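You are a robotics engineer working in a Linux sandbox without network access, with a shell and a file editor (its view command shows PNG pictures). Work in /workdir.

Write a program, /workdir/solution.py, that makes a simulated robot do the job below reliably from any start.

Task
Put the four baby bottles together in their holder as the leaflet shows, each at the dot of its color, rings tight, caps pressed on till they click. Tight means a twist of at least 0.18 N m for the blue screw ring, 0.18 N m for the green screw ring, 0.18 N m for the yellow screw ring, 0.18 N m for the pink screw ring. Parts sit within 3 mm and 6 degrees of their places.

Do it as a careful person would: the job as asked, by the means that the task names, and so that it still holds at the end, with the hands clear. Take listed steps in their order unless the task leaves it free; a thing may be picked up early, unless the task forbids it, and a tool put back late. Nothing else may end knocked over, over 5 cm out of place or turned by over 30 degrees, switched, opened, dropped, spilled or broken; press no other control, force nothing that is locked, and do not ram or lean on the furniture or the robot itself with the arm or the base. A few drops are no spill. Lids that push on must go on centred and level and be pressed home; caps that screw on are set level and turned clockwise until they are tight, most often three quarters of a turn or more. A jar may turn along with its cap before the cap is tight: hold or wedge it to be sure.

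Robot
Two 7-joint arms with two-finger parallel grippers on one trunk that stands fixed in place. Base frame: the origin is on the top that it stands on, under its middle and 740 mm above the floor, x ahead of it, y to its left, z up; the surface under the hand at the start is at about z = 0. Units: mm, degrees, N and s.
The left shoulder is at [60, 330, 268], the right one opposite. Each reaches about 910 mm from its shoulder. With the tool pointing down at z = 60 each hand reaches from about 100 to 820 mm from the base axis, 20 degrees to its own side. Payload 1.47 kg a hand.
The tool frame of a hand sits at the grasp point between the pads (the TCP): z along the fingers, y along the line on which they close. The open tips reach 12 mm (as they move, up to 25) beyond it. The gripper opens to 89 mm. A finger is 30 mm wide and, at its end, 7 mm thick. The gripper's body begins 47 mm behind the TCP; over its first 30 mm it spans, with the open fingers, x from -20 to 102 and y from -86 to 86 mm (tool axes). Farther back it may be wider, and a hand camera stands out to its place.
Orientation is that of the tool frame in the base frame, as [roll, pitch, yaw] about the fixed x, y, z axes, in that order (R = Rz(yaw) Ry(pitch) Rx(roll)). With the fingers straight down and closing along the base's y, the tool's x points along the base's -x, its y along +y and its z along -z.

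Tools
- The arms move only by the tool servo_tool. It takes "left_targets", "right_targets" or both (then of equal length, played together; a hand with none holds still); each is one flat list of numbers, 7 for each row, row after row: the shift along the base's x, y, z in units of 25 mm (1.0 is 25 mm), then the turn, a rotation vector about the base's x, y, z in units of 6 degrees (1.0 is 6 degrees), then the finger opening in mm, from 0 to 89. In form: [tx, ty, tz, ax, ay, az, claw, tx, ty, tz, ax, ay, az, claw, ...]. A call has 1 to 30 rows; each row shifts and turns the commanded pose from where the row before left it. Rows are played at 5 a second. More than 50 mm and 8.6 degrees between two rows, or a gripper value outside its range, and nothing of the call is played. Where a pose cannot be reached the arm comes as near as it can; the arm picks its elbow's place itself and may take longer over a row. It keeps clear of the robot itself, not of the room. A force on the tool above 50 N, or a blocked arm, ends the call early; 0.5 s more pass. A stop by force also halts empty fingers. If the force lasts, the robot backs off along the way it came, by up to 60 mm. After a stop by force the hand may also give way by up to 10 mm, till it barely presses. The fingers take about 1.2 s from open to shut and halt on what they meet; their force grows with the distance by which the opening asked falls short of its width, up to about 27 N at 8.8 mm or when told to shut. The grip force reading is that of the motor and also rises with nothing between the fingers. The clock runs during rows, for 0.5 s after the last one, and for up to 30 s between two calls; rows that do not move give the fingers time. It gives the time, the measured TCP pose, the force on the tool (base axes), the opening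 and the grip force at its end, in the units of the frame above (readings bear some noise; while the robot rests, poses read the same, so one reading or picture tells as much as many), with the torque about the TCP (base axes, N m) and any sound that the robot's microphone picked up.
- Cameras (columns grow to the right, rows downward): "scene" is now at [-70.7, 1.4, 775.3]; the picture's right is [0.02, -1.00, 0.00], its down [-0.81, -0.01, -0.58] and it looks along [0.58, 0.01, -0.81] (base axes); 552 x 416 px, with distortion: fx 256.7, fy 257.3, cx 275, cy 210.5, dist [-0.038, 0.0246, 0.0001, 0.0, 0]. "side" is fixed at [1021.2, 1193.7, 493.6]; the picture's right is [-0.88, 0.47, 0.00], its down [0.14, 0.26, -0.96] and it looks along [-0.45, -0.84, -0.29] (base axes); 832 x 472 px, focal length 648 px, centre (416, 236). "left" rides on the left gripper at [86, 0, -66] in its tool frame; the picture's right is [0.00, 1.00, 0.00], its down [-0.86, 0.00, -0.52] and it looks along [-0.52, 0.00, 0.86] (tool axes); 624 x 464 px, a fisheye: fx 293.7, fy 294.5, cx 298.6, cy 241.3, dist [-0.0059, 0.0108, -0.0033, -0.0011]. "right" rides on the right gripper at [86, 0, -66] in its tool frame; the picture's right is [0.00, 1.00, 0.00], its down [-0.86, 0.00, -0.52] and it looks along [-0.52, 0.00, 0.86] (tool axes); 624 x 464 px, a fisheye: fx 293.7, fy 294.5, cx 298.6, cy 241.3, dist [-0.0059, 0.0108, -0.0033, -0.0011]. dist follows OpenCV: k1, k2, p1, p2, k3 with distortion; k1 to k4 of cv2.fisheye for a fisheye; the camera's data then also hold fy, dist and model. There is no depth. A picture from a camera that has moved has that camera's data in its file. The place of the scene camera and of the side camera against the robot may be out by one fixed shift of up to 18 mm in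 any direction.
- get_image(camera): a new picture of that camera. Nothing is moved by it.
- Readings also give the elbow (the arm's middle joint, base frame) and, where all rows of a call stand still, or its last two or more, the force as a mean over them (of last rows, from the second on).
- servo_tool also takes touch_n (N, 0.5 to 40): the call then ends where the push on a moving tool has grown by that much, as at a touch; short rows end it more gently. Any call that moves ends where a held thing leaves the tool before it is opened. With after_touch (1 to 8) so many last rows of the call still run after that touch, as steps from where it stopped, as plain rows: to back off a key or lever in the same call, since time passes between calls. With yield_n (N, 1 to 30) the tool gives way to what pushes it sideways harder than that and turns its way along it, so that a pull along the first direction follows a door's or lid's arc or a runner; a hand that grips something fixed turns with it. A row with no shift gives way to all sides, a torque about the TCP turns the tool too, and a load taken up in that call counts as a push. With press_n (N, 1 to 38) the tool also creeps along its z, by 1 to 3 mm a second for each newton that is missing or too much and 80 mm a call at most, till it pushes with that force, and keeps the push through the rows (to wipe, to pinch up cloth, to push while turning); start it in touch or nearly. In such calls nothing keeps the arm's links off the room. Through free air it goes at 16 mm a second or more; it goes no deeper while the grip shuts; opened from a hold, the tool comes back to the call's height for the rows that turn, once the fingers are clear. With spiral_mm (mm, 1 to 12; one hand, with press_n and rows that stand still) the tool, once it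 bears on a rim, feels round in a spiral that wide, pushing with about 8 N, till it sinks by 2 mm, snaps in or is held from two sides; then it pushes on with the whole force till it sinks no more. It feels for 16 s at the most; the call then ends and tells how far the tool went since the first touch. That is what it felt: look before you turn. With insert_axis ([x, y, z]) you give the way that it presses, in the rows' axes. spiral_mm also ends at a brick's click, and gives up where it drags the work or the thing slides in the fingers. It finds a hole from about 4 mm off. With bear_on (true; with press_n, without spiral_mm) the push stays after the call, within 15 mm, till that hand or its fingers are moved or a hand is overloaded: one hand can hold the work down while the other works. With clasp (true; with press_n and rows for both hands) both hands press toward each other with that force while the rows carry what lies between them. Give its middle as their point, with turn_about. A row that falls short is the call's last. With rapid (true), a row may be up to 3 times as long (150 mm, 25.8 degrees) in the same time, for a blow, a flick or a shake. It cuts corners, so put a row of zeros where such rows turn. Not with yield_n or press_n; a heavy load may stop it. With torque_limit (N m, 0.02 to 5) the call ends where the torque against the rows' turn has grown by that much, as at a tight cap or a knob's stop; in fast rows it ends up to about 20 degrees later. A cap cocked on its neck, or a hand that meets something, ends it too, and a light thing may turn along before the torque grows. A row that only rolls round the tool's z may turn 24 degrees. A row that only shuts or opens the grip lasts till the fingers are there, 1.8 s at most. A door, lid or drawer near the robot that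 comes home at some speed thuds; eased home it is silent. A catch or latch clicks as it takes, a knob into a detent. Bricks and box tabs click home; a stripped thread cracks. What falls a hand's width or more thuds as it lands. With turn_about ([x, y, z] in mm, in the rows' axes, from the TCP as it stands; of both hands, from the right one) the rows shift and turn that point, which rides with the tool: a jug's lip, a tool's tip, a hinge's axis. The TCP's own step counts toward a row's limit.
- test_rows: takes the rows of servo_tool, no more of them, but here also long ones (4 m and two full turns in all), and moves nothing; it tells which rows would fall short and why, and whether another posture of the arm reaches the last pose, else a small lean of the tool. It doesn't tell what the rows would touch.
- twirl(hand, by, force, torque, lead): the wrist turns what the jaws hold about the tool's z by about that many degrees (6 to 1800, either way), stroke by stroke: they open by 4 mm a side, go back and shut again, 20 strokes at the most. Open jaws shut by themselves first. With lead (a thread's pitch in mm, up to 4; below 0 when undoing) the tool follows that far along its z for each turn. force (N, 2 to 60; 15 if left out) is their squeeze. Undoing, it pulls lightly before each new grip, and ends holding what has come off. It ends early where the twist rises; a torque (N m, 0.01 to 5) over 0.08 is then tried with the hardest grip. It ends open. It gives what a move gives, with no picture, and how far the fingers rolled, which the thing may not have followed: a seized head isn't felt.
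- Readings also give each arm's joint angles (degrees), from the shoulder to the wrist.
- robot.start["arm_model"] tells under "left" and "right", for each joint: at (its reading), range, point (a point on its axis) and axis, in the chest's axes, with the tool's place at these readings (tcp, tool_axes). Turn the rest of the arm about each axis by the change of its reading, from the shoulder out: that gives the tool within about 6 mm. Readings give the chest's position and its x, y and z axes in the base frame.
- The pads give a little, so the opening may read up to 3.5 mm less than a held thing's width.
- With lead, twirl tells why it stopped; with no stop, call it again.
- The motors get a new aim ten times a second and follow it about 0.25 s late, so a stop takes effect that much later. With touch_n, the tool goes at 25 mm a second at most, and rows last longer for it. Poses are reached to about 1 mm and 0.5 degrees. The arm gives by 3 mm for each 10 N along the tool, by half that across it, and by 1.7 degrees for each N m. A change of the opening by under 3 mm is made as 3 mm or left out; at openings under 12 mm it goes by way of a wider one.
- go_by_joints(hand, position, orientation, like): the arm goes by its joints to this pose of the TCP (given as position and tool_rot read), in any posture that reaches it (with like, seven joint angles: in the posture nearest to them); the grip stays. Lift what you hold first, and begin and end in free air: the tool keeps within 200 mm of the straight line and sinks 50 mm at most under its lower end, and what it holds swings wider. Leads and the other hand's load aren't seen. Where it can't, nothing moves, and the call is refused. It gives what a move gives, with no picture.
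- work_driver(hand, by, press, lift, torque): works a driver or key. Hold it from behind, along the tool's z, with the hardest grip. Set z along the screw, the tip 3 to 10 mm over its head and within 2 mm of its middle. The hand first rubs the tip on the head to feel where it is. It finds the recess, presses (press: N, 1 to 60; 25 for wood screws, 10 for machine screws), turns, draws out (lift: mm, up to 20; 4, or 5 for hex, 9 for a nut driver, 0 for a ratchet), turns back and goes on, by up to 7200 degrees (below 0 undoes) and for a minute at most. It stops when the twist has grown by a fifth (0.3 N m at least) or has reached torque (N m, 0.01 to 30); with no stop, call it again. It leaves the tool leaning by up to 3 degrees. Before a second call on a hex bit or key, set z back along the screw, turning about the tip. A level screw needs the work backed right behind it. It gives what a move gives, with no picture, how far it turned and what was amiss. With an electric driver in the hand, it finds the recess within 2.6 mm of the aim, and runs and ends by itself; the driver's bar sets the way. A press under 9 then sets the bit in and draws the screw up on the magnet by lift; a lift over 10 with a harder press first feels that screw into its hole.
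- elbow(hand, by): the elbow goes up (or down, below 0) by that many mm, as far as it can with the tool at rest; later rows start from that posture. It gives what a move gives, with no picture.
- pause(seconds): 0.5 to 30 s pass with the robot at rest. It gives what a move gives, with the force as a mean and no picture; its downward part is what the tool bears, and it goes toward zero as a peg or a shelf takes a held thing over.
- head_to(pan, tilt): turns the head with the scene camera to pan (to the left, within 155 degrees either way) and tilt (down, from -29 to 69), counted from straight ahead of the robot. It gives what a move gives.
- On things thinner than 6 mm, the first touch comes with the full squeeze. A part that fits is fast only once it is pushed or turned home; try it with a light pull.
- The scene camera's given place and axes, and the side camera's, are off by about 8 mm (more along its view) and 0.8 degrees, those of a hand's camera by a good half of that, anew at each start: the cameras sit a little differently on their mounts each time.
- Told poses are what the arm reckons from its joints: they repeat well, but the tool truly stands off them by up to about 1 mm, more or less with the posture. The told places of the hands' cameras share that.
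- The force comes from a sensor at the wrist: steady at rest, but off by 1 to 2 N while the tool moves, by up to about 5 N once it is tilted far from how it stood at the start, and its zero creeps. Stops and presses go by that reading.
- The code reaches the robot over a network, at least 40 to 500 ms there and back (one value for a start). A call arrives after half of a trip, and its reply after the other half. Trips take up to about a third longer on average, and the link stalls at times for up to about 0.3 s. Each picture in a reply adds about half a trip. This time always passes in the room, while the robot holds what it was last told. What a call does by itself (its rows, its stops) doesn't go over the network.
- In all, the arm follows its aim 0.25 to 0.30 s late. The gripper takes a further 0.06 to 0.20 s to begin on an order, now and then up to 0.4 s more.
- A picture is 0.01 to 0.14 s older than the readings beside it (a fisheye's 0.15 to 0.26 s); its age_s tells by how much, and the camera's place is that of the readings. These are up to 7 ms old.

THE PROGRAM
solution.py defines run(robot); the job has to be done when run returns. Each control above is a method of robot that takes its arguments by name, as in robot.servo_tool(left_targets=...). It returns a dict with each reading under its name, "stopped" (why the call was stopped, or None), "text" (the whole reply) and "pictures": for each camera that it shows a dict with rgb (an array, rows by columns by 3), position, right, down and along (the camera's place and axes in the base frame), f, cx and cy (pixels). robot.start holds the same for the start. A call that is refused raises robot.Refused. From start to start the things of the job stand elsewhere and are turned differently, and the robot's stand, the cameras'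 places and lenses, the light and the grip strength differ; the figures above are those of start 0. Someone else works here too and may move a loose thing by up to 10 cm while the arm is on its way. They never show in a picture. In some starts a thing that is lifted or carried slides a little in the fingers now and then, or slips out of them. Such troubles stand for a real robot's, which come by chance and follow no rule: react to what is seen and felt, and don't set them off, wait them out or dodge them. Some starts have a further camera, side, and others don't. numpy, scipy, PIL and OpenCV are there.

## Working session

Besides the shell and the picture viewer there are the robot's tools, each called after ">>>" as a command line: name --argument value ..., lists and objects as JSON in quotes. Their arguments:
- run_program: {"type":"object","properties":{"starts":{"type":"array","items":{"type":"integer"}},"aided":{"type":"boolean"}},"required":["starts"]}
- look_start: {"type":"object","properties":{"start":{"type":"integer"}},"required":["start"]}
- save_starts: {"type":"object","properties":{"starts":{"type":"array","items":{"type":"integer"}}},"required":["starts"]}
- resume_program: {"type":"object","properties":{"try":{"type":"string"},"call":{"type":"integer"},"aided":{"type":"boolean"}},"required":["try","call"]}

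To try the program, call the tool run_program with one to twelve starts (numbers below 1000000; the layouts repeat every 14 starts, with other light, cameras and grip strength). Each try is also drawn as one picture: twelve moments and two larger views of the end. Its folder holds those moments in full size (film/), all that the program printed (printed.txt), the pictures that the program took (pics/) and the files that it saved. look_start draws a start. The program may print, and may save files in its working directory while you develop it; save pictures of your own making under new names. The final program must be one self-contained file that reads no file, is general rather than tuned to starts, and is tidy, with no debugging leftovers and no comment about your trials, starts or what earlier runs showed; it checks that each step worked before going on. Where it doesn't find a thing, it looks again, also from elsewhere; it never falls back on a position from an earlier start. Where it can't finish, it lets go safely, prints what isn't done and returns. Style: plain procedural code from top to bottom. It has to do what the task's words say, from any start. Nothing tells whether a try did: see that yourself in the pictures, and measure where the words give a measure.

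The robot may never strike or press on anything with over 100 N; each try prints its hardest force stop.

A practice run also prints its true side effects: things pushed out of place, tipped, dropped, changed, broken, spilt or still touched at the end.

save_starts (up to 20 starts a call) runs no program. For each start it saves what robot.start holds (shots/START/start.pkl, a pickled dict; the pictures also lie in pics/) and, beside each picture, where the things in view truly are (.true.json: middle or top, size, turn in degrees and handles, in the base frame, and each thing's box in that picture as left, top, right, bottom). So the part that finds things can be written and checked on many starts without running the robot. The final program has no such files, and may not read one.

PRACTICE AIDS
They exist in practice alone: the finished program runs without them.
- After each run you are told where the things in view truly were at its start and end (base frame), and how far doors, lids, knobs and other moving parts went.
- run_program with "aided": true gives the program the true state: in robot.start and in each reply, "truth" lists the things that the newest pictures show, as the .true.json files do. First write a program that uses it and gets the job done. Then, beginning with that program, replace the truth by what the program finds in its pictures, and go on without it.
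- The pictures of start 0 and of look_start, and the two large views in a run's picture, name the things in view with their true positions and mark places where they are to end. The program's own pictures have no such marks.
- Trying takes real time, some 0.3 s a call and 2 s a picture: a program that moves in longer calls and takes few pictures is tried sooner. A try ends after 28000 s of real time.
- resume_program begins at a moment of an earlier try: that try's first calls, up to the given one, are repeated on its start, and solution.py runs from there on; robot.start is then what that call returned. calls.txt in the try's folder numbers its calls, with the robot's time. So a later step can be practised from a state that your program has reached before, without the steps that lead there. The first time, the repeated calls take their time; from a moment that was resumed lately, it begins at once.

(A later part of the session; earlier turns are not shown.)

>>> run_program --starts '[145,159,168,169,170,171,172,174,175,176,177,178]' --aided true

```text
start 145: the program did not end by itself; ended at 959 s after 294 calls; force stops 0; side effects: none; picture: runs/033_start145/film.png
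truly, at the start (base frame, mm): bottle holder middle [198.0, -252.0, 16.0], turned 90.0 degrees; blue baby bottle middle [223.0, -549.0, 60.0], turned 86.0 degrees; vent tube middle [307.0, -663.0, 52.0], turned 86.0 degrees; rubber nipple middle [296.0, -24.0, 28.0], turned 90.0 degrees; green baby bottle middle [136.0, -591.0, 60.0], turned 86.0 degrees; vent tube middle [311.0, -607.0, 52.0], turned 86.0 degrees; rubber nipple middle [296.0, 60.0, 28.0], turned 90.0 degrees; yellow baby bottle middle [142.0, -499.0, 60.0], turned 86.0 degrees; vent tube middle [315.0, -551.0, 52.0], turned 86.0 degrees; rubber nipple middle [296.0, 144.0, 28.0], turned 90.0 degrees; pink baby bottle middle [217.0, -640.0, 60.0], turned 86.0 degrees; vent tube middle [319.0, -495.0, 52.0], turned 86.0 degrees; rubber nipple middle [296.0, 228.0, 28.0], turned 90.0 degrees; blue screw ring middle [212.0, 144.0, 19.0], turned 90.0 degrees; blue bottle cap middle [126.0, 60.0, 33.0], turned 90.0 degrees; green screw ring middle [212.0, -24.0, 19.0], turned 90.0 degrees
truly, at the end (base frame, mm): bottle holder middle [198.0, -252.0, 16.0], turned 90.0 degrees; blue baby bottle middle [191.0, -379.0, 60.0], turned 41.0 degrees; vent tube middle [307.0, -663.0, 52.0], turned 86.0 degrees; rubber nipple middle [296.0, -24.0, 28.0], turned 90.0 degrees; green baby bottle middle [136.0, -591.0, 60.0], turned 86.0 degrees; vent tube middle [311.0, -607.0, 52.0], turned 86.0 degrees; rubber nipple middle [296.0, 60.0, 28.0], turned 90.0 degrees; yellow baby bottle middle [142.0, -499.0, 60.0], turned 86.0 degrees; vent tube middle [315.0, -551.0, 52.0], turned 86.0 degrees; rubber nipple middle [296.0, 144.0, 28.0], turned 90.0 degrees; pink baby bottle middle [192.0, -124.0, 60.0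], turned 86.0 degrees; vent tube middle [319.0, -495.0, 52.0], turned 86.0 degrees; rubber nipple middle [296.0, 228.0, 28.0], turned 90.0 degrees; blue screw ring middle [212.0, 144.0, 19.0], turned 90.0 degrees; blue bottle cap middle [126.0, 60.0, 33.0], turned 90.0 degrees; green screw ring middle [212.0, -24.0, 19.0], turned 90.0 degrees

start 159: the program ran to its end; ended at 2257 s after 973 calls; force stops 1, the hardest at 51 N; side effects: none; picture: runs/033_start159/film.png
truly, at the start (base frame, mm): bottle holder middle [198.0, -252.0, 16.0], turned 90.0 degrees; blue baby bottle middle [223.0, -549.0, 60.0], turned 86.0 degrees; vent tube middle [307.0, -663.0, 52.0], turned 86.0 degrees; rubber nipple middle [296.0, -24.0, 28.0], turned 90.0 degrees; green baby bottle middle [136.0, -591.0, 60.0], turned 86.0 degrees; vent tube middle [311.0, -607.0, 52.0], turned 86.0 degrees; rubber nipple middle [296.0, 60.0, 28.0], turned 90.0 degrees; yellow baby bottle middle [142.0, -499.0, 60.0], turned 86.0 degrees; vent tube middle [315.0, -551.0, 52.0], turned 86.0 degrees; rubber nipple middle [296.0, 144.0, 28.0], turned 90.0 degrees; pink baby bottle middle [217.0, -640.0, 60.0], turned 86.0 degrees; vent tube middle [319.0, -495.0, 52.0], turned 86.0 degrees; rubber nipple middle [296.0, 228.0, 28.0], turned 90.0 degrees; blue screw ring middle [212.0, 144.0, 19.0], turned 90.0 degrees; blue bottle cap middle [126.0, 60.0, 33.0], turned 90.0 degrees; green screw ring middle [212.0, -24.0, 19.0], turned 90.0 degrees
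truly, at the end (base frame, mm): bottle holder middle [199.0, -252.0, 16.0], turned 90.0 degrees; blue baby bottle middle [192.0, -380.0, 60.0], turned 35.0 degrees; vent tube middle [307.0, -663.0, 52.0], turned 86.0 degrees; rubber nipple middle [192.0, -380.0, 131.0], turned 40.0 degrees; green baby bottle middle [136.0, -591.0, 60.0], turned 86.0 degrees; vent tube middle [194.0, -209.0, 79.0], turned 79.0 degrees; rubber nipple middle [193.0, -124.0, 131.0], turned 93.0 degrees; yellow baby bottle middle [193.0, -209.0, 60.0], turned 165.0 degrees; vent tube middle [192.0, -125.0, 79.0], turned 82.0 degrees; rubber nipple middle [193.0, -209.0, 131.0], turned 86.0 degrees; pink baby bottle middle [192.0, -125.0, 60.0], turned 82.0 degrees; vent tube middle [192.0, -380.0, 79.0], turned 31.0 degrees; rubber nipple middle [296.0, 228.0, 28.0], turned 90.0 degrees; blue screw ring middle [192.0, -380.0, 109.0], turned 30.0 degrees; blue bottle cap middle [192.0, -380.0, 135.0], turned 44.0 degrees; green screw ring middle [212.0, -24.0, 19.0], turned 90.0 degrees
green bottle: the bottle was not found
not done: the green bottle, from its bottle on

start 168: the program ran to its end; ended at 1191 s after 635 calls; force stops 1, the hardest at 51 N; side effects: none; picture: runs/033_start168/film.png
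truly, at the start (base frame, mm): bottle holder middle [452.0, -4.0, 16.0], turned 97.0 degrees; blue baby bottle middle [469.0, -305.0, 60.0], turned 91.0 degrees; vent tube middle [562.0, -411.0, 52.0], turned 91.0 degrees; rubber nipple middle [546.0, 226.0, 28.0], turned 90.0 degrees; green baby bottle middle [385.0, -354.0, 60.0], turned 91.0 degrees; vent tube middle [561.0, -355.0, 52.0], turned 91.0 degrees; rubber nipple middle [546.0, 310.0, 28.0], turned 90.0 degrees; yellow baby bottle middle [384.0, -262.0, 60.0], turned 91.0 degrees; vent tube middle [561.0, -299.0, 52.0], turned 91.0 degrees; rubber nipple middle [546.0, 394.0, 28.0], turned 90.0 degrees; pink baby bottle middle [470.0, -397.0, 60.0], turned 91.0 degrees; vent tube middle [560.0, -243.0, 52.0], turned 91.0 degrees; rubber nipple middle [546.0, 478.0, 28.0], turned 90.0 degrees; blue screw ring middle [462.0, 394.0, 19.0], turned 90.0 degrees; blue bottle cap middle [376.0, 310.0, 33.0], turned 90.0 degrees; green screw ring middle [462.0, 226.0, 19.0], turned 90.0 degrees
truly, at the end (base frame, mm): bottle holder middle [453.0, -5.0, 16.0], turned 97.0 degrees; blue baby bottle middle [461.0, -132.0, 60.0], turned 95.0 degrees; vent tube middle [441.0, 37.0, 79.0], turned 84.0 degrees; rubber nipple middle [461.0, -132.0, 131.0], turned 99.0 degrees; green baby bottle middle [451.0, -48.0, 60.0], turned 92.0 degrees; vent tube middle [451.0, -48.0, 79.0], turned 90.0 degrees; rubber nipple middle [432.0, 121.0, 131.0], turned 91.0 degrees; yellow baby bottle middle [441.0, 37.0, 60.0], turned 85.0 degrees; vent tube middle [432.0, 121.0, 79.0], turned 94.0 degrees; rubber nipple middle [451.0, -48.0, 131.0], turned 88.0 degrees; pink baby bottle middle [432.0, 121.0, 60.0], turned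 92.0 degrees; vent tube middle [461.0, -132.0, 79.0], turned 94.0 degrees; rubber nipple middle [441.0, 37.0, 131.0], turned 84.0 degrees; blue screw ring middle [461.0, -132.0, 109.0], turned 85.0 degrees; blue bottle cap middle [461.0, -132.0, 135.0], turned 97.0 degrees; green screw ring middle [451.0, -48.0, 109.0], turned 57.0 degrees

start 169: the program ran to its end; ended at 1089 s after 616 calls; force stops 0; side effects: none; picture: runs/033_start169/film.png
truly, at the start (base frame, mm): bottle holder middle [417.0, -18.0, 16.0], turned 91.0 degrees; blue baby bottle middle [471.0, -303.0, 60.0], turned 90.0 degrees; vent tube middle [564.0, -411.0, 52.0], turned 90.0 degrees; rubber nipple middle [546.0, 226.0, 28.0], turned 90.0 degrees; green baby bottle middle [388.0, -352.0, 60.0], turned 90.0 degrees; vent tube middle [564.0, -355.0, 52.0], turned 90.0 degrees; rubber nipple middle [546.0, 310.0, 28.0], turned 90.0 degrees; yellow baby bottle middle [387.0, -260.0, 60.0], turned 90.0 degrees; vent tube middle [563.0, -299.0, 52.0], turned 90.0 degrees; rubber nipple middle [546.0, 394.0, 28.0], turned 90.0 degrees; pink baby bottle middle [472.0, -395.0, 60.0], turned 90.0 degrees; vent tube middle [563.0, -243.0, 52.0], turned 90.0 degrees; rubber nipple middle [546.0, 478.0, 28.0], turned 90.0 degrees; blue screw ring middle [462.0, 394.0, 19.0], turned 90.0 degrees; blue bottle cap middle [376.0, 310.0, 33.0], turned 90.0 degrees; green screw ring middle [462.0, 226.0, 19.0], turned 90.0 degrees
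truly, at the end (base frame, mm): bottle holder middle [418.0, -18.0, 16.0], turned 91.0 degrees; blue baby bottle middle [414.0, -146.0, 60.0], turned 84.0 degrees; vent tube middle [410.0, 24.0, 79.0], turned 87.0 degrees; rubber nipple middle [414.0, -147.0, 131.0], turned 83.0 degrees; green baby bottle middle [412.0, -62.0, 60.0], turned 86.0 degrees; vent tube middle [408.0, 110.0, 79.0], turned 87.0 degrees; rubber nipple middle [409.0, 110.0, 131.0], turned 87.0 degrees; yellow baby bottle middle [410.0, 24.0, 60.0], turned 89.0 degrees; vent tube middle [414.0, -147.0, 79.0], turned 84.0 degrees; rubber nipple middle [411.0, -62.0, 131.0], turned 92.0 degrees; pink baby bottle middle [408.0, 110.0, 60.0], turned 85.0 degrees; vent tube middle [412.0, -62.0, 79.0], turned 87.0 degrees; rubber nipple middle [410.0, 24.0, 131.0], turned 85.0 degrees; blue screw ring middle [414.0, -146.0, 109.0], turned 78.0 degrees; blue bottle cap middle [414.0, -146.0, 135.0], turned 92.0 degrees; green screw ring middle [412.0, -62.0, 109.0], turned 79.0 degrees

start 170: the program ran to its end; ended at 936 s after 530 calls; force stops 1, the hardest at 53 N; side effects: baby vent blue on the floor; picture: runs/033_start170/film.png
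truly, at the start (base frame, mm): bottle holder middle [404.0, -15.0, 16.0], turned 83.0 degrees; blue baby bottle middle [457.0, -307.0, 60.0], turned 91.0 degrees; vent tube middle [551.0, -413.0, 52.0], turned 91.0 degrees; rubber nipple middle [546.0, 226.0, 28.0], turned 90.0 degrees; green baby bottle middle [374.0, -357.0, 60.0], turned 91.0 degrees; vent tube middle [550.0, -357.0, 52.0], turned 91.0 degrees; rubber nipple middle [546.0, 310.0, 28.0], turned 90.0 degrees; yellow baby bottle middle [372.0, -265.0, 60.0], turned 91.0 degrees; vent tube middle [549.0, -301.0, 52.0], turned 91.0 degrees; rubber nipple middle [546.0, 394.0, 28.0], turned 90.0 degrees; pink baby bottle middle [459.0, -399.0, 60.0], turned 91.0 degrees; vent tube middle [547.0, -246.0, 52.0], turned 91.0 degrees; rubber nipple middle [546.0, 478.0, 28.0], turned 90.0 degrees; blue screw ring middle [462.0, 394.0, 19.0], turned 90.0 degrees; blue bottle cap middle [376.0, 310.0, 33.0], turned 90.0 degrees; green screw ring middle [462.0, 226.0, 19.0], turned 90.0 degrees
truly, at the end (base frame, mm): bottle holder middle [405.0, -14.0, 16.0], turned 83.0 degrees; blue baby bottle middle [383.0, -140.0, 60.0], turned 76.0 degrees; vent tube middle [1109.0, -253.0, -728.0], turned 150.0 degrees; rubber nipple middle [384.0, -139.0, 131.0], turned 72.0 degrees; green baby bottle middle [393.0, -55.0, 60.0], turned 78.0 degrees; vent tube middle [393.0, -55.0, 79.0], turned 80.0 degrees; rubber nipple middle [414.0, 113.0, 131.0], turned 76.0 degrees; yellow baby bottle middle [404.0, 28.0, 60.0], turned 85.0 degrees; vent tube middle [383.0, -140.0, 79.0], turned 76.0 degrees; rubber nipple middle [393.0, -55.0, 131.0], turned 78.0 degrees; pink baby bottle middle [414.0, 113.0, 60.0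], turned 81.0 degrees; vent tube middle [414.0, 113.0, 79.0], turned 81.0 degrees; rubber nipple middle [546.0, 478.0, 28.0], turned 90.0 degrees; blue screw ring middle [383.0, -140.0, 109.0], turned 69.0 degrees; blue bottle cap middle [383.0, -140.0, 135.0], turned 84.0 degrees; green screw ring middle [393.0, -55.0, 109.0], turned 59.0 degrees
yellow bottle: the left hand did not get to [166.  11. 165.]: out of reach
not done: the yellow bottle, from its tube on

start 171: the program ran to its end; ended at 1130 s after 621 calls; force stops 0; side effects: none; picture: runs/033_start171/film.png
truly, at the start (base frame, mm): bottle holder middle [456.0, -1.0, 16.0], turned 89.0 degrees; blue baby bottle middle [463.0, -282.0, 60.0], turned 89.0 degrees; vent tube middle [554.0, -391.0, 52.0], turned 89.0 degrees; rubber nipple middle [546.0, 226.0, 28.0], turned 90.0 degrees; green baby bottle middle [378.0, -329.0, 60.0], turned 89.0 degrees; vent tube middle [554.0, -335.0, 52.0], turned 89.0 degrees; rubber nipple middle [546.0, 310.0, 28.0], turned 90.0 degrees; yellow baby bottle middle [379.0, -237.0, 60.0], turned 89.0 degrees; vent tube middle [555.0, -279.0, 52.0], turned 89.0 degrees; rubber nipple middle [546.0, 394.0, 28.0], turned 90.0 degrees; pink baby bottle middle [462.0, -374.0, 60.0], turned 89.0 degrees; vent tube middle [555.0, -223.0, 52.0], turned 89.0 degrees; rubber nipple middle [546.0, 478.0, 28.0], turned 90.0 degrees; blue screw ring middle [462.0, 394.0, 19.0], turned 90.0 degrees; blue bottle cap middle [376.0, 310.0, 33.0], turned 90.0 degrees; green screw ring middle [462.0, 226.0, 19.0], turned 90.0 degrees
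truly, at the end (base frame, mm): bottle holder middle [457.0, -1.0, 16.0], turned 88.0 degrees; blue baby bottle middle [447.0, -128.0, 60.0], turned 81.0 degrees; vent tube middle [452.0, 42.0, 79.0], turned 83.0 degrees; rubber nipple middle [446.0, -128.0, 131.0], turned 83.0 degrees; green baby bottle middle [449.0, -42.0, 60.0], turned 84.0 degrees; vent tube middle [448.0, -42.0, 79.0], turned 83.0 degrees; rubber nipple middle [454.0, 128.0, 131.0], turned 80.0 degrees; yellow baby bottle middle [452.0, 42.0, 60.0], turned 84.0 degrees; vent tube middle [454.0, 128.0, 79.0], turned 79.0 degrees; rubber nipple middle [448.0, -42.0, 131.0], turned 81.0 degrees; pink baby bottle middle [454.0, 128.0, 60.0], turned 81.0 degrees; vent tube middle [447.0, -128.0, 79.0], turned 81.0 degrees; rubber nipple middle [451.0, 42.0, 131.0], turned 79.0 degrees; blue screw ring middle [447.0, -128.0, 109.0], turned 77.0 degrees; blue bottle cap middle [447.0, -128.0, 135.0], turned 88.0 degrees; green screw ring middle [449.0, -42.0, 109.0], turned 28.0 degrees

start 172: the program ran to its end; ended at 1396 s after 650 calls; force stops 0; side effects: none; picture: runs/033_start172/film.png
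truly, at the start (base frame, mm): bottle holder middle [434.0, -130.0, 16.0], turned 89.0 degrees; blue baby bottle middle [460.0, -400.0, 60.0], turned 91.0 degrees; vent tube middle [553.0, -507.0, 52.0], turned 91.0 degrees; rubber nipple middle [546.0, 126.0, 28.0], turned 90.0 degrees; green baby bottle middle [377.0, -449.0, 60.0], turned 91.0 degrees; vent tube middle [553.0, -451.0, 52.0], turned 91.0 degrees; rubber nipple middle [546.0, 210.0, 28.0], turned 90.0 degrees; yellow baby bottle middle [376.0, -357.0, 60.0], turned 91.0 degrees; vent tube middle [552.0, -395.0, 52.0], turned 91.0 degrees; rubber nipple middle [546.0, 294.0, 28.0], turned 90.0 degrees; pink baby bottle middle [461.0, -492.0, 60.0], turned 91.0 degrees; vent tube middle [551.0, -339.0, 52.0], turned 91.0 degrees; rubber nipple middle [546.0, 378.0, 28.0], turned 90.0 degrees; blue screw ring middle [462.0, 294.0, 19.0], turned 90.0 degrees; blue bottle cap middle [376.0, 210.0, 33.0], turned 90.0 degrees; green screw ring middle [462.0, 126.0, 19.0], turned 90.0 degrees
truly, at the end (base frame, mm): bottle holder middle [435.0, -131.0, 16.0], turned 89.0 degrees; blue baby bottle middle [427.0, -259.0, 60.0], turned 85.0 degrees; vent tube middle [429.0, -89.0, 79.0], turned 94.0 degrees; rubber nipple middle [427.0, -259.0, 131.0], turned 86.0 degrees; green baby bottle middle [428.0, -173.0, 60.0], turned 89.0 degrees; vent tube middle [428.0, -173.0, 79.0], turned 90.0 degrees; rubber nipple middle [430.0, -3.0, 131.0], turned 76.0 degrees; yellow baby bottle middle [429.0, -89.0, 60.0], turned 89.0 degrees; vent tube middle [427.0, -259.0, 79.0], turned 85.0 degrees; rubber nipple middle [428.0, -173.0, 131.0], turned 90.0 degrees; pink baby bottle middle [430.0, -4.0, 60.0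], turned 86.0 degrees; vent tube middle [430.0, -3.0, 79.0], turned 92.0 degrees; rubber nipple middle [429.0, -90.0, 131.0], turned 86.0 degrees; blue screw ring middle [427.0, -259.0, 109.0], turned 84.0 degrees; blue bottle cap middle [427.0, -259.0, 135.0], turned 90.0 degrees; green screw ring middle [428.0, -173.0, 109.0], turned 81.0 degrees

start 174: the program ran to its end; ended at 1158 s after 601 calls; force stops 1, the hardest at 50 N; side effects: none; picture: runs/033_start174/film.png
truly, at the start (base frame, mm): bottle holder middle [381.0, -104.0, 16.0], turned 96.0 degrees; blue baby bottle middle [458.0, -418.0, 60.0], turned 99.0 degrees; vent tube middle [566.0, -509.0, 52.0], turned 99.0 degrees; rubber nipple middle [546.0, 126.0, 28.0], turned 90.0 degrees; green baby bottle middle [383.0, -479.0, 60.0], turned 99.0 degrees; vent tube middle [557.0, -454.0, 52.0], turned 99.0 degrees; rubber nipple middle [546.0, 210.0, 28.0], turned 90.0 degrees; yellow baby bottle middle [368.0, -388.0, 60.0], turned 99.0 degrees; vent tube middle [548.0, -399.0, 52.0], turned 99.0 degrees; rubber nipple middle [546.0, 294.0, 28.0], turned 90.0 degrees; pink baby bottle middle [473.0, -509.0, 60.0], turned 99.0 degrees; vent tube middle [539.0, -344.0, 52.0], turned 99.0 degrees; rubber nipple middle [546.0, 378.0, 28.0], turned 90.0 degrees; blue screw ring middle [462.0, 294.0, 19.0], turned 90.0 degrees; blue bottle cap middle [376.0, 210.0, 33.0], turned 90.0 degrees; green screw ring middle [462.0, 126.0, 19.0], turned 90.0 degrees
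truly, at the end (base frame, mm): bottle holder middle [382.0, -103.0, 16.0], turned 96.0 degrees; blue baby bottle middle [387.0, -229.0, 60.0], turned 95.0 degrees; vent tube middle [370.0, -61.0, 79.0], turned 101.0 degrees; rubber nipple middle [386.0, -230.0, 131.0], turned 87.0 degrees; green baby bottle middle [378.0, -145.0, 60.0], turned 103.0 degrees; vent tube middle [378.0, -145.0, 79.0], turned 103.0 degrees; rubber nipple middle [363.0, 23.0, 131.0], turned 88.0 degrees; yellow baby bottle middle [370.0, -60.0, 60.0], turned 100.0 degrees; vent tube middle [362.0, 24.0, 79.0], turned 98.0 degrees; rubber nipple middle [378.0, -145.0, 131.0], turned 91.0 degrees; pink baby bottle middle [363.0, 24.0, 60.0], turned 99.0 degrees; vent tube middle [387.0, -230.0, 79.0], turned 97.0 degrees; rubber nipple middle [370.0, -61.0, 131.0], turned 98.0 degrees; blue screw ring middle [387.0, -229.0, 109.0], turned 82.0 degrees; blue bottle cap middle [387.0, -229.0, 135.0], turned 96.0 degrees; green screw ring middle [378.0, -145.0, 109.0], turned 88.0 degrees

start 175: the program ran to its end; ended at 6 s after 1 calls; force stops 0; side effects: none; picture: runs/033_start175/film.png
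truly, at the start (base frame, mm): bottle holder middle [411.0, -1.0, 16.0], turned 96.0 degrees; blue baby bottle middle [456.0, -306.0, 60.0], turned 90.0 degrees; vent tube middle [549.0, -413.0, 52.0], turned 90.0 degrees; rubber nipple middle [546.0, 226.0, 28.0], turned 90.0 degrees; green baby bottle middle [373.0, -355.0, 60.0], turned 90.0 degrees; vent tube middle [549.0, -357.0, 52.0], turned 90.0 degrees; rubber nipple middle [546.0, 310.0, 28.0], turned 90.0 degrees; yellow baby bottle middle [372.0, -263.0, 60.0], turned 90.0 degrees; vent tube middle [548.0, -301.0, 52.0], turned 90.0 degrees; rubber nipple middle [546.0, 394.0, 28.0], turned 90.0 degrees; pink baby bottle middle [457.0, -398.0, 60.0], turned 90.0 degrees; vent tube middle [548.0, -245.0, 52.0], turned 90.0 degrees; rubber nipple middle [546.0, 478.0, 28.0], turned 90.0 degrees; blue screw ring middle [462.0, 394.0, 19.0], turned 90.0 degrees; blue bottle cap middle [376.0, 310.0, 33.0], turned 90.0 degrees; green screw ring middle [462.0, 226.0, 19.0], turned 90.0 degrees
truly, at the end (base frame, mm): bottle holder middle [411.0, -1.0, 16.0], turned 96.0 degrees; blue baby bottle middle [456.0, -306.0, 60.0], turned 90.0 degrees; vent tube middle [549.0, -413.0, 52.0], turned 90.0 degrees; rubber nipple middle [546.0, 226.0, 28.0], turned 90.0 degrees; green baby bottle middle [373.0, -355.0, 60.0], turned 90.0 degrees; vent tube middle [549.0, -357.0, 52.0], turned 90.0 degrees; rubber nipple middle [546.0, 310.0, 28.0], turned 90.0 degrees; yellow baby bottle middle [372.0, -263.0, 60.0], turned 90.0 degrees; vent tube middle [548.0, -301.0, 52.0], turned 90.0 degrees; rubber nipple middle [546.0, 394.0, 28.0], turned 90.0 degrees; pink baby bottle middle [457.0, -398.0, 60.0],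 turned 90.0 degrees; vent tube middle [548.0, -245.0, 52.0], turned 90.0 degrees; rubber nipple middle [546.0, 478.0, 28.0], turned 90.0 degrees; blue screw ring middle [462.0, 394.0, 19.0], turned 90.0 degrees; blue bottle cap middle [376.0, 310.0, 33.0], turned 90.0 degrees; green screw ring middle [462.0, 226.0, 19.0], turned 90.0 degrees
stopped: the right hand did not get to [ 417. -460.  320.]: stopped in row 25 (right hand): the arm was blocked (forearm on something outside); the commanded pose is now the measured one
not done: the pink bottle, from its bottle on
not done: the yellow bottle, from its bottle on
not done: the green bottle, from its bottle on
not done: the blue bottle, from its bottle on

start 176: the program ran to its end; ended at 1197 s after 635 calls; force stops 0; side effects: none; picture: runs/033_start176/film.png
truly, at the start (base frame, mm): bottle holder middle [438.0, -16.0, 16.0], turned 78.0 degrees; blue baby bottle middle [450.0, -299.0, 60.0], turned 93.0 degrees; vent tube middle [549.0, -401.0, 52.0], turned 93.0 degrees; rubber nipple middle [546.0, 226.0, 28.0], turned 90.0 degrees; green baby bottle middle [369.0, -352.0, 60.0], turned 93.0 degrees; vent tube middle [545.0, -346.0, 52.0], turned 93.0 degrees; rubber nipple middle [546.0, 310.0, 28.0], turned 90.0 degrees; yellow baby bottle middle [364.0, -260.0, 60.0], turned 93.0 degrees; vent tube middle [542.0, -290.0, 52.0], turned 93.0 degrees; rubber nipple middle [546.0, 394.0, 28.0], turned 90.0 degrees; pink baby bottle middle [456.0, -391.0, 60.0], turned 93.0 degrees; vent tube middle [538.0, -234.0, 52.0], turned 93.0 degrees; rubber nipple middle [546.0, 478.0, 28.0], turned 90.0 degrees; blue screw ring middle [462.0, 394.0, 19.0], turned 90.0 degrees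; blue bottle cap middle [376.0, 310.0, 33.0], turned 90.0 degrees; green screw ring middle [462.0, 226.0, 19.0], turned 90.0 degrees
truly, at the end (base frame, mm): bottle holder middle [440.0, -17.0, 16.0], turned 77.0 degrees; blue baby bottle middle [405.0, -140.0, 60.0], turned 74.0 degrees; vent tube middle [424.0, -57.0, 79.0], turned 77.0 degrees; rubber nipple middle [405.0, -141.0, 131.0], turned 73.0 degrees; green baby bottle middle [424.0, -57.0, 60.0], turned 76.0 degrees; vent tube middle [461.0, 110.0, 79.0], turned 75.0 degrees; rubber nipple middle [460.0, 110.0, 131.0], turned 75.0 degrees; yellow baby bottle middle [443.0, 26.0, 60.0], turned 74.0 degrees; vent tube middle [405.0, -140.0, 79.0], turned 75.0 degrees; rubber nipple middle [424.0, -57.0, 131.0], turned 101.0 degrees; pink baby bottle middle [461.0, 110.0, 60.0], turned 75.0 degrees; vent tube middle [443.0, 26.0, 79.0], turned 77.0 degrees; rubber nipple middle [443.0, 26.0, 131.0], turned 72.0 degrees; blue screw ring middle [405.0, -140.0, 109.0], turned 64.0 degrees; blue bottle cap middle [405.0, -140.0, 135.0], turned 77.0 degrees; green screw ring middle [424.0, -57.0, 109.0], turned 29.0 degrees

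start 177: the program ran to its end; ended at 1110 s after 614 calls; force stops 1, the hardest at 50 N; side effects: none; picture: runs/033_start177/film.png
truly, at the start (base frame, mm): bottle holder middle [384.0, -108.0, 16.0], turned 91.0 degrees; blue baby bottle middle [473.0, -388.0, 60.0], turned 89.0 degrees; vent tube middle [563.0, -497.0, 52.0], turned 89.0 degrees; rubber nipple middle [546.0, 126.0, 28.0], turned 90.0 degrees; green baby bottle middle [388.0, -434.0, 60.0], turned 89.0 degrees; vent tube middle [564.0, -441.0, 52.0], turned 89.0 degrees; rubber nipple middle [546.0, 210.0, 28.0], turned 90.0 degrees; yellow baby bottle middle [390.0, -342.0, 60.0], turned 89.0 degrees; vent tube middle [565.0, -385.0, 52.0], turned 89.0 degrees; rubber nipple middle [546.0, 294.0, 28.0], turned 90.0 degrees; pink baby bottle middle [472.0, -480.0, 60.0], turned 89.0 degrees; vent tube middle [566.0, -329.0, 52.0], turned 89.0 degrees; rubber nipple middle [546.0, 378.0, 28.0], turned 90.0 degrees; blue screw ring middle [462.0, 294.0, 19.0], turned 90.0 degrees; blue bottle cap middle [376.0, 210.0, 33.0], turned 90.0 degrees; green screw ring middle [462.0, 126.0, 19.0], turned 90.0 degrees
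truly, at the end (base frame, mm): bottle holder middle [385.0, -108.0, 16.0], turned 90.0 degrees; blue baby bottle middle [379.0, -235.0, 60.0], turned 83.0 degrees; vent tube middle [378.0, -65.0, 79.0], turned 83.0 degrees; rubber nipple middle [379.0, -234.0, 131.0], turned 84.0 degrees; green baby bottle middle [379.0, -151.0, 60.0], turned 82.0 degrees; vent tube middle [379.0, -151.0, 79.0], turned 85.0 degrees; rubber nipple middle [378.0, 20.0, 131.0], turned 85.0 degrees; yellow baby bottle middle [379.0, -65.0, 60.0], turned 84.0 degrees; vent tube middle [378.0, 20.0, 79.0], turned 84.0 degrees; rubber nipple middle [379.0, -150.0, 131.0], turned 87.0 degrees; pink baby bottle middle [378.0, 20.0, 60.0], turned 85.0 degrees; vent tube middle [379.0, -235.0, 79.0], turned 84.0 degrees; rubber nipple middle [379.0, -65.0, 131.0], turned 85.0 degrees; blue screw ring middle [379.0, -235.0, 109.0], turned 78.0 degrees; blue bottle cap middle [379.0, -235.0, 135.0], turned 91.0 degrees; green screw ring middle [379.0, -151.0, 109.0], turned 80.0 degrees

start 178: the program ran to its end; ended at 1153 s after 620 calls; force stops 0; side effects: none; picture: runs/033_start178/film.png
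truly, at the start (base frame, mm): bottle holder middle [430.0, -5.0, 16.0], turned 90.0 degrees; blue baby bottle middle [452.0, -305.0, 60.0], turned 89.0 degrees; vent tube middle [543.0, -414.0, 52.0], turned 89.0 degrees; rubber nipple middle [546.0, 226.0, 28.0], turned 90.0 degrees; green baby bottle middle [368.0, -353.0, 60.0], turned 89.0 degrees; vent tube middle [543.0, -358.0, 52.0], turned 89.0 degrees; rubber nipple middle [546.0, 310.0, 28.0], turned 90.0 degrees; yellow baby bottle middle [368.0, -261.0, 60.0], turned 89.0 degrees; vent tube middle [544.0, -302.0, 52.0], turned 89.0 degrees; rubber nipple middle [546.0, 394.0, 28.0], turned 90.0 degrees; pink baby bottle middle [451.0, -397.0, 60.0], turned 89.0 degrees; vent tube middle [545.0, -246.0, 52.0], turned 89.0 degrees; rubber nipple middle [546.0, 478.0, 28.0], turned 90.0 degrees; blue screw ring middle [462.0, 394.0, 19.0], turned 90.0 degrees; blue bottle cap middle [376.0, 310.0, 33.0], turned 90.0 degrees; green screw ring middle [462.0, 226.0, 19.0], turned 90.0 degrees
truly, at the end (base frame, mm): bottle holder middle [431.0, -5.0, 16.0], turned 90.0 degrees; blue baby bottle middle [425.0, -132.0, 60.0], turned 83.0 degrees; vent tube middle [425.0, 38.0, 79.0], turned 87.0 degrees; rubber nipple middle [425.0, -132.0, 131.0], turned 84.0 degrees; green baby bottle middle [425.0, -47.0, 60.0], turned 89.0 degrees; vent tube middle [425.0, -47.0, 79.0], turned 87.0 degrees; rubber nipple middle [424.0, 123.0, 131.0], turned 74.0 degrees; yellow baby bottle middle [424.0, 38.0, 60.0], turned 86.0 degrees; vent tube middle [425.0, -132.0, 79.0], turned 83.0 degrees; rubber nipple middle [426.0, -47.0, 131.0], turned 92.0 degrees; pink baby bottle middle [424.0, 123.0, 60.0], turned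 85.0 degrees; vent tube middle [424.0, 123.0, 79.0], turned 85.0 degrees; rubber nipple middle [424.0, 38.0, 131.0], turned 89.0 degrees; blue screw ring middle [425.0, -132.0, 109.0], turned 77.0 degrees; blue bottle cap middle [425.0, -132.0, 135.0], turned 91.0 degrees; green screw ring middle [425.0, -47.0, 109.0], turned 62.0 degrees
```

```bash
cd /workdir; ls; ls runs | tail -30; wc -l src/*.py; cat build.sh sm.sh lg.sh
```

```text
Q3.pkl
add.py
build.sh
cal0.py
data.py
dev.py
e1.py
e10.py
e11.py
e2.py
e3.py
e4.py
e5.py
e6.py
e7.py
e8.py
e9.py
ed.py
kin.py
lg.sh
lib_dev.py
mk.sh
opt.py
pics
py
runs
shots
sm.sh
solution.py
src
start0
t1.py
t10.py
t2.py
t3.py
t4.py
t5.py
t6.py
t7.py
t8.py
t9.py
v
vr.py
vw.py
029_start145
030_start102
030_start142
030_start145
030_start147
030_start150
030_start151
030_start152
030_start153
030_start158
030_start160
031_start145
031_start161
031_start162
031_start164
031_start165
031_start166
032_start145
033_start145
033_start159
033_start168
033_start169
033_start170
033_start171
033_start172
033_start174
033_start175
033_start176
033_start177
033_start178
   40 src/collect.py
   68 src/debug.py
   70 src/head.py
  448 src/job.py
  254 src/motion.py
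  151 src/vision.py
 1031 total
#!/bin/bash
cd /workdir; cat src/head.py src/motion.py src/vision.py src/job.py "$@" > solution.py; python3 -m py_compile solution.py; rm -rf __pycache__
#!/bin/bash
# summary of runs: sm.sh PREFIX
for r in runs/$1*; do echo "== $r $(tail -1 $r/log.txt | cut -d' ' -f1)s $(cat $r/printed.txt | tr '\n' ';' | cut -c1-300)"
awk '/>mount/{j=$3" "$4} /!trouble|Trace|Error|SLID|thud|crack|>hand_over|>put_back|blocked|left the tool/{print $1,j,substr($0,index($0,$2))}' $r/log.txt | sed 's/\[-\?1[78][0-9.]*,[-0-9.]*,/[/; s/stopped in row [0-9]* ([a-z]* hand): //' | cut -c1-${2:-150} | head -${3:-14}; done
#!/bin/bash
sed 's/({\.\.} /(/; s/stopped in row [0-9]* ([a-z]* hand): //; s/the force on the tool changed by as much as was asked/TOUCH/; s/^\([0-9]*\) */\1 /; s/\[-\?180.0,/[180,/' runs/$1/log.txt | cut -c1-${2:-200}
```

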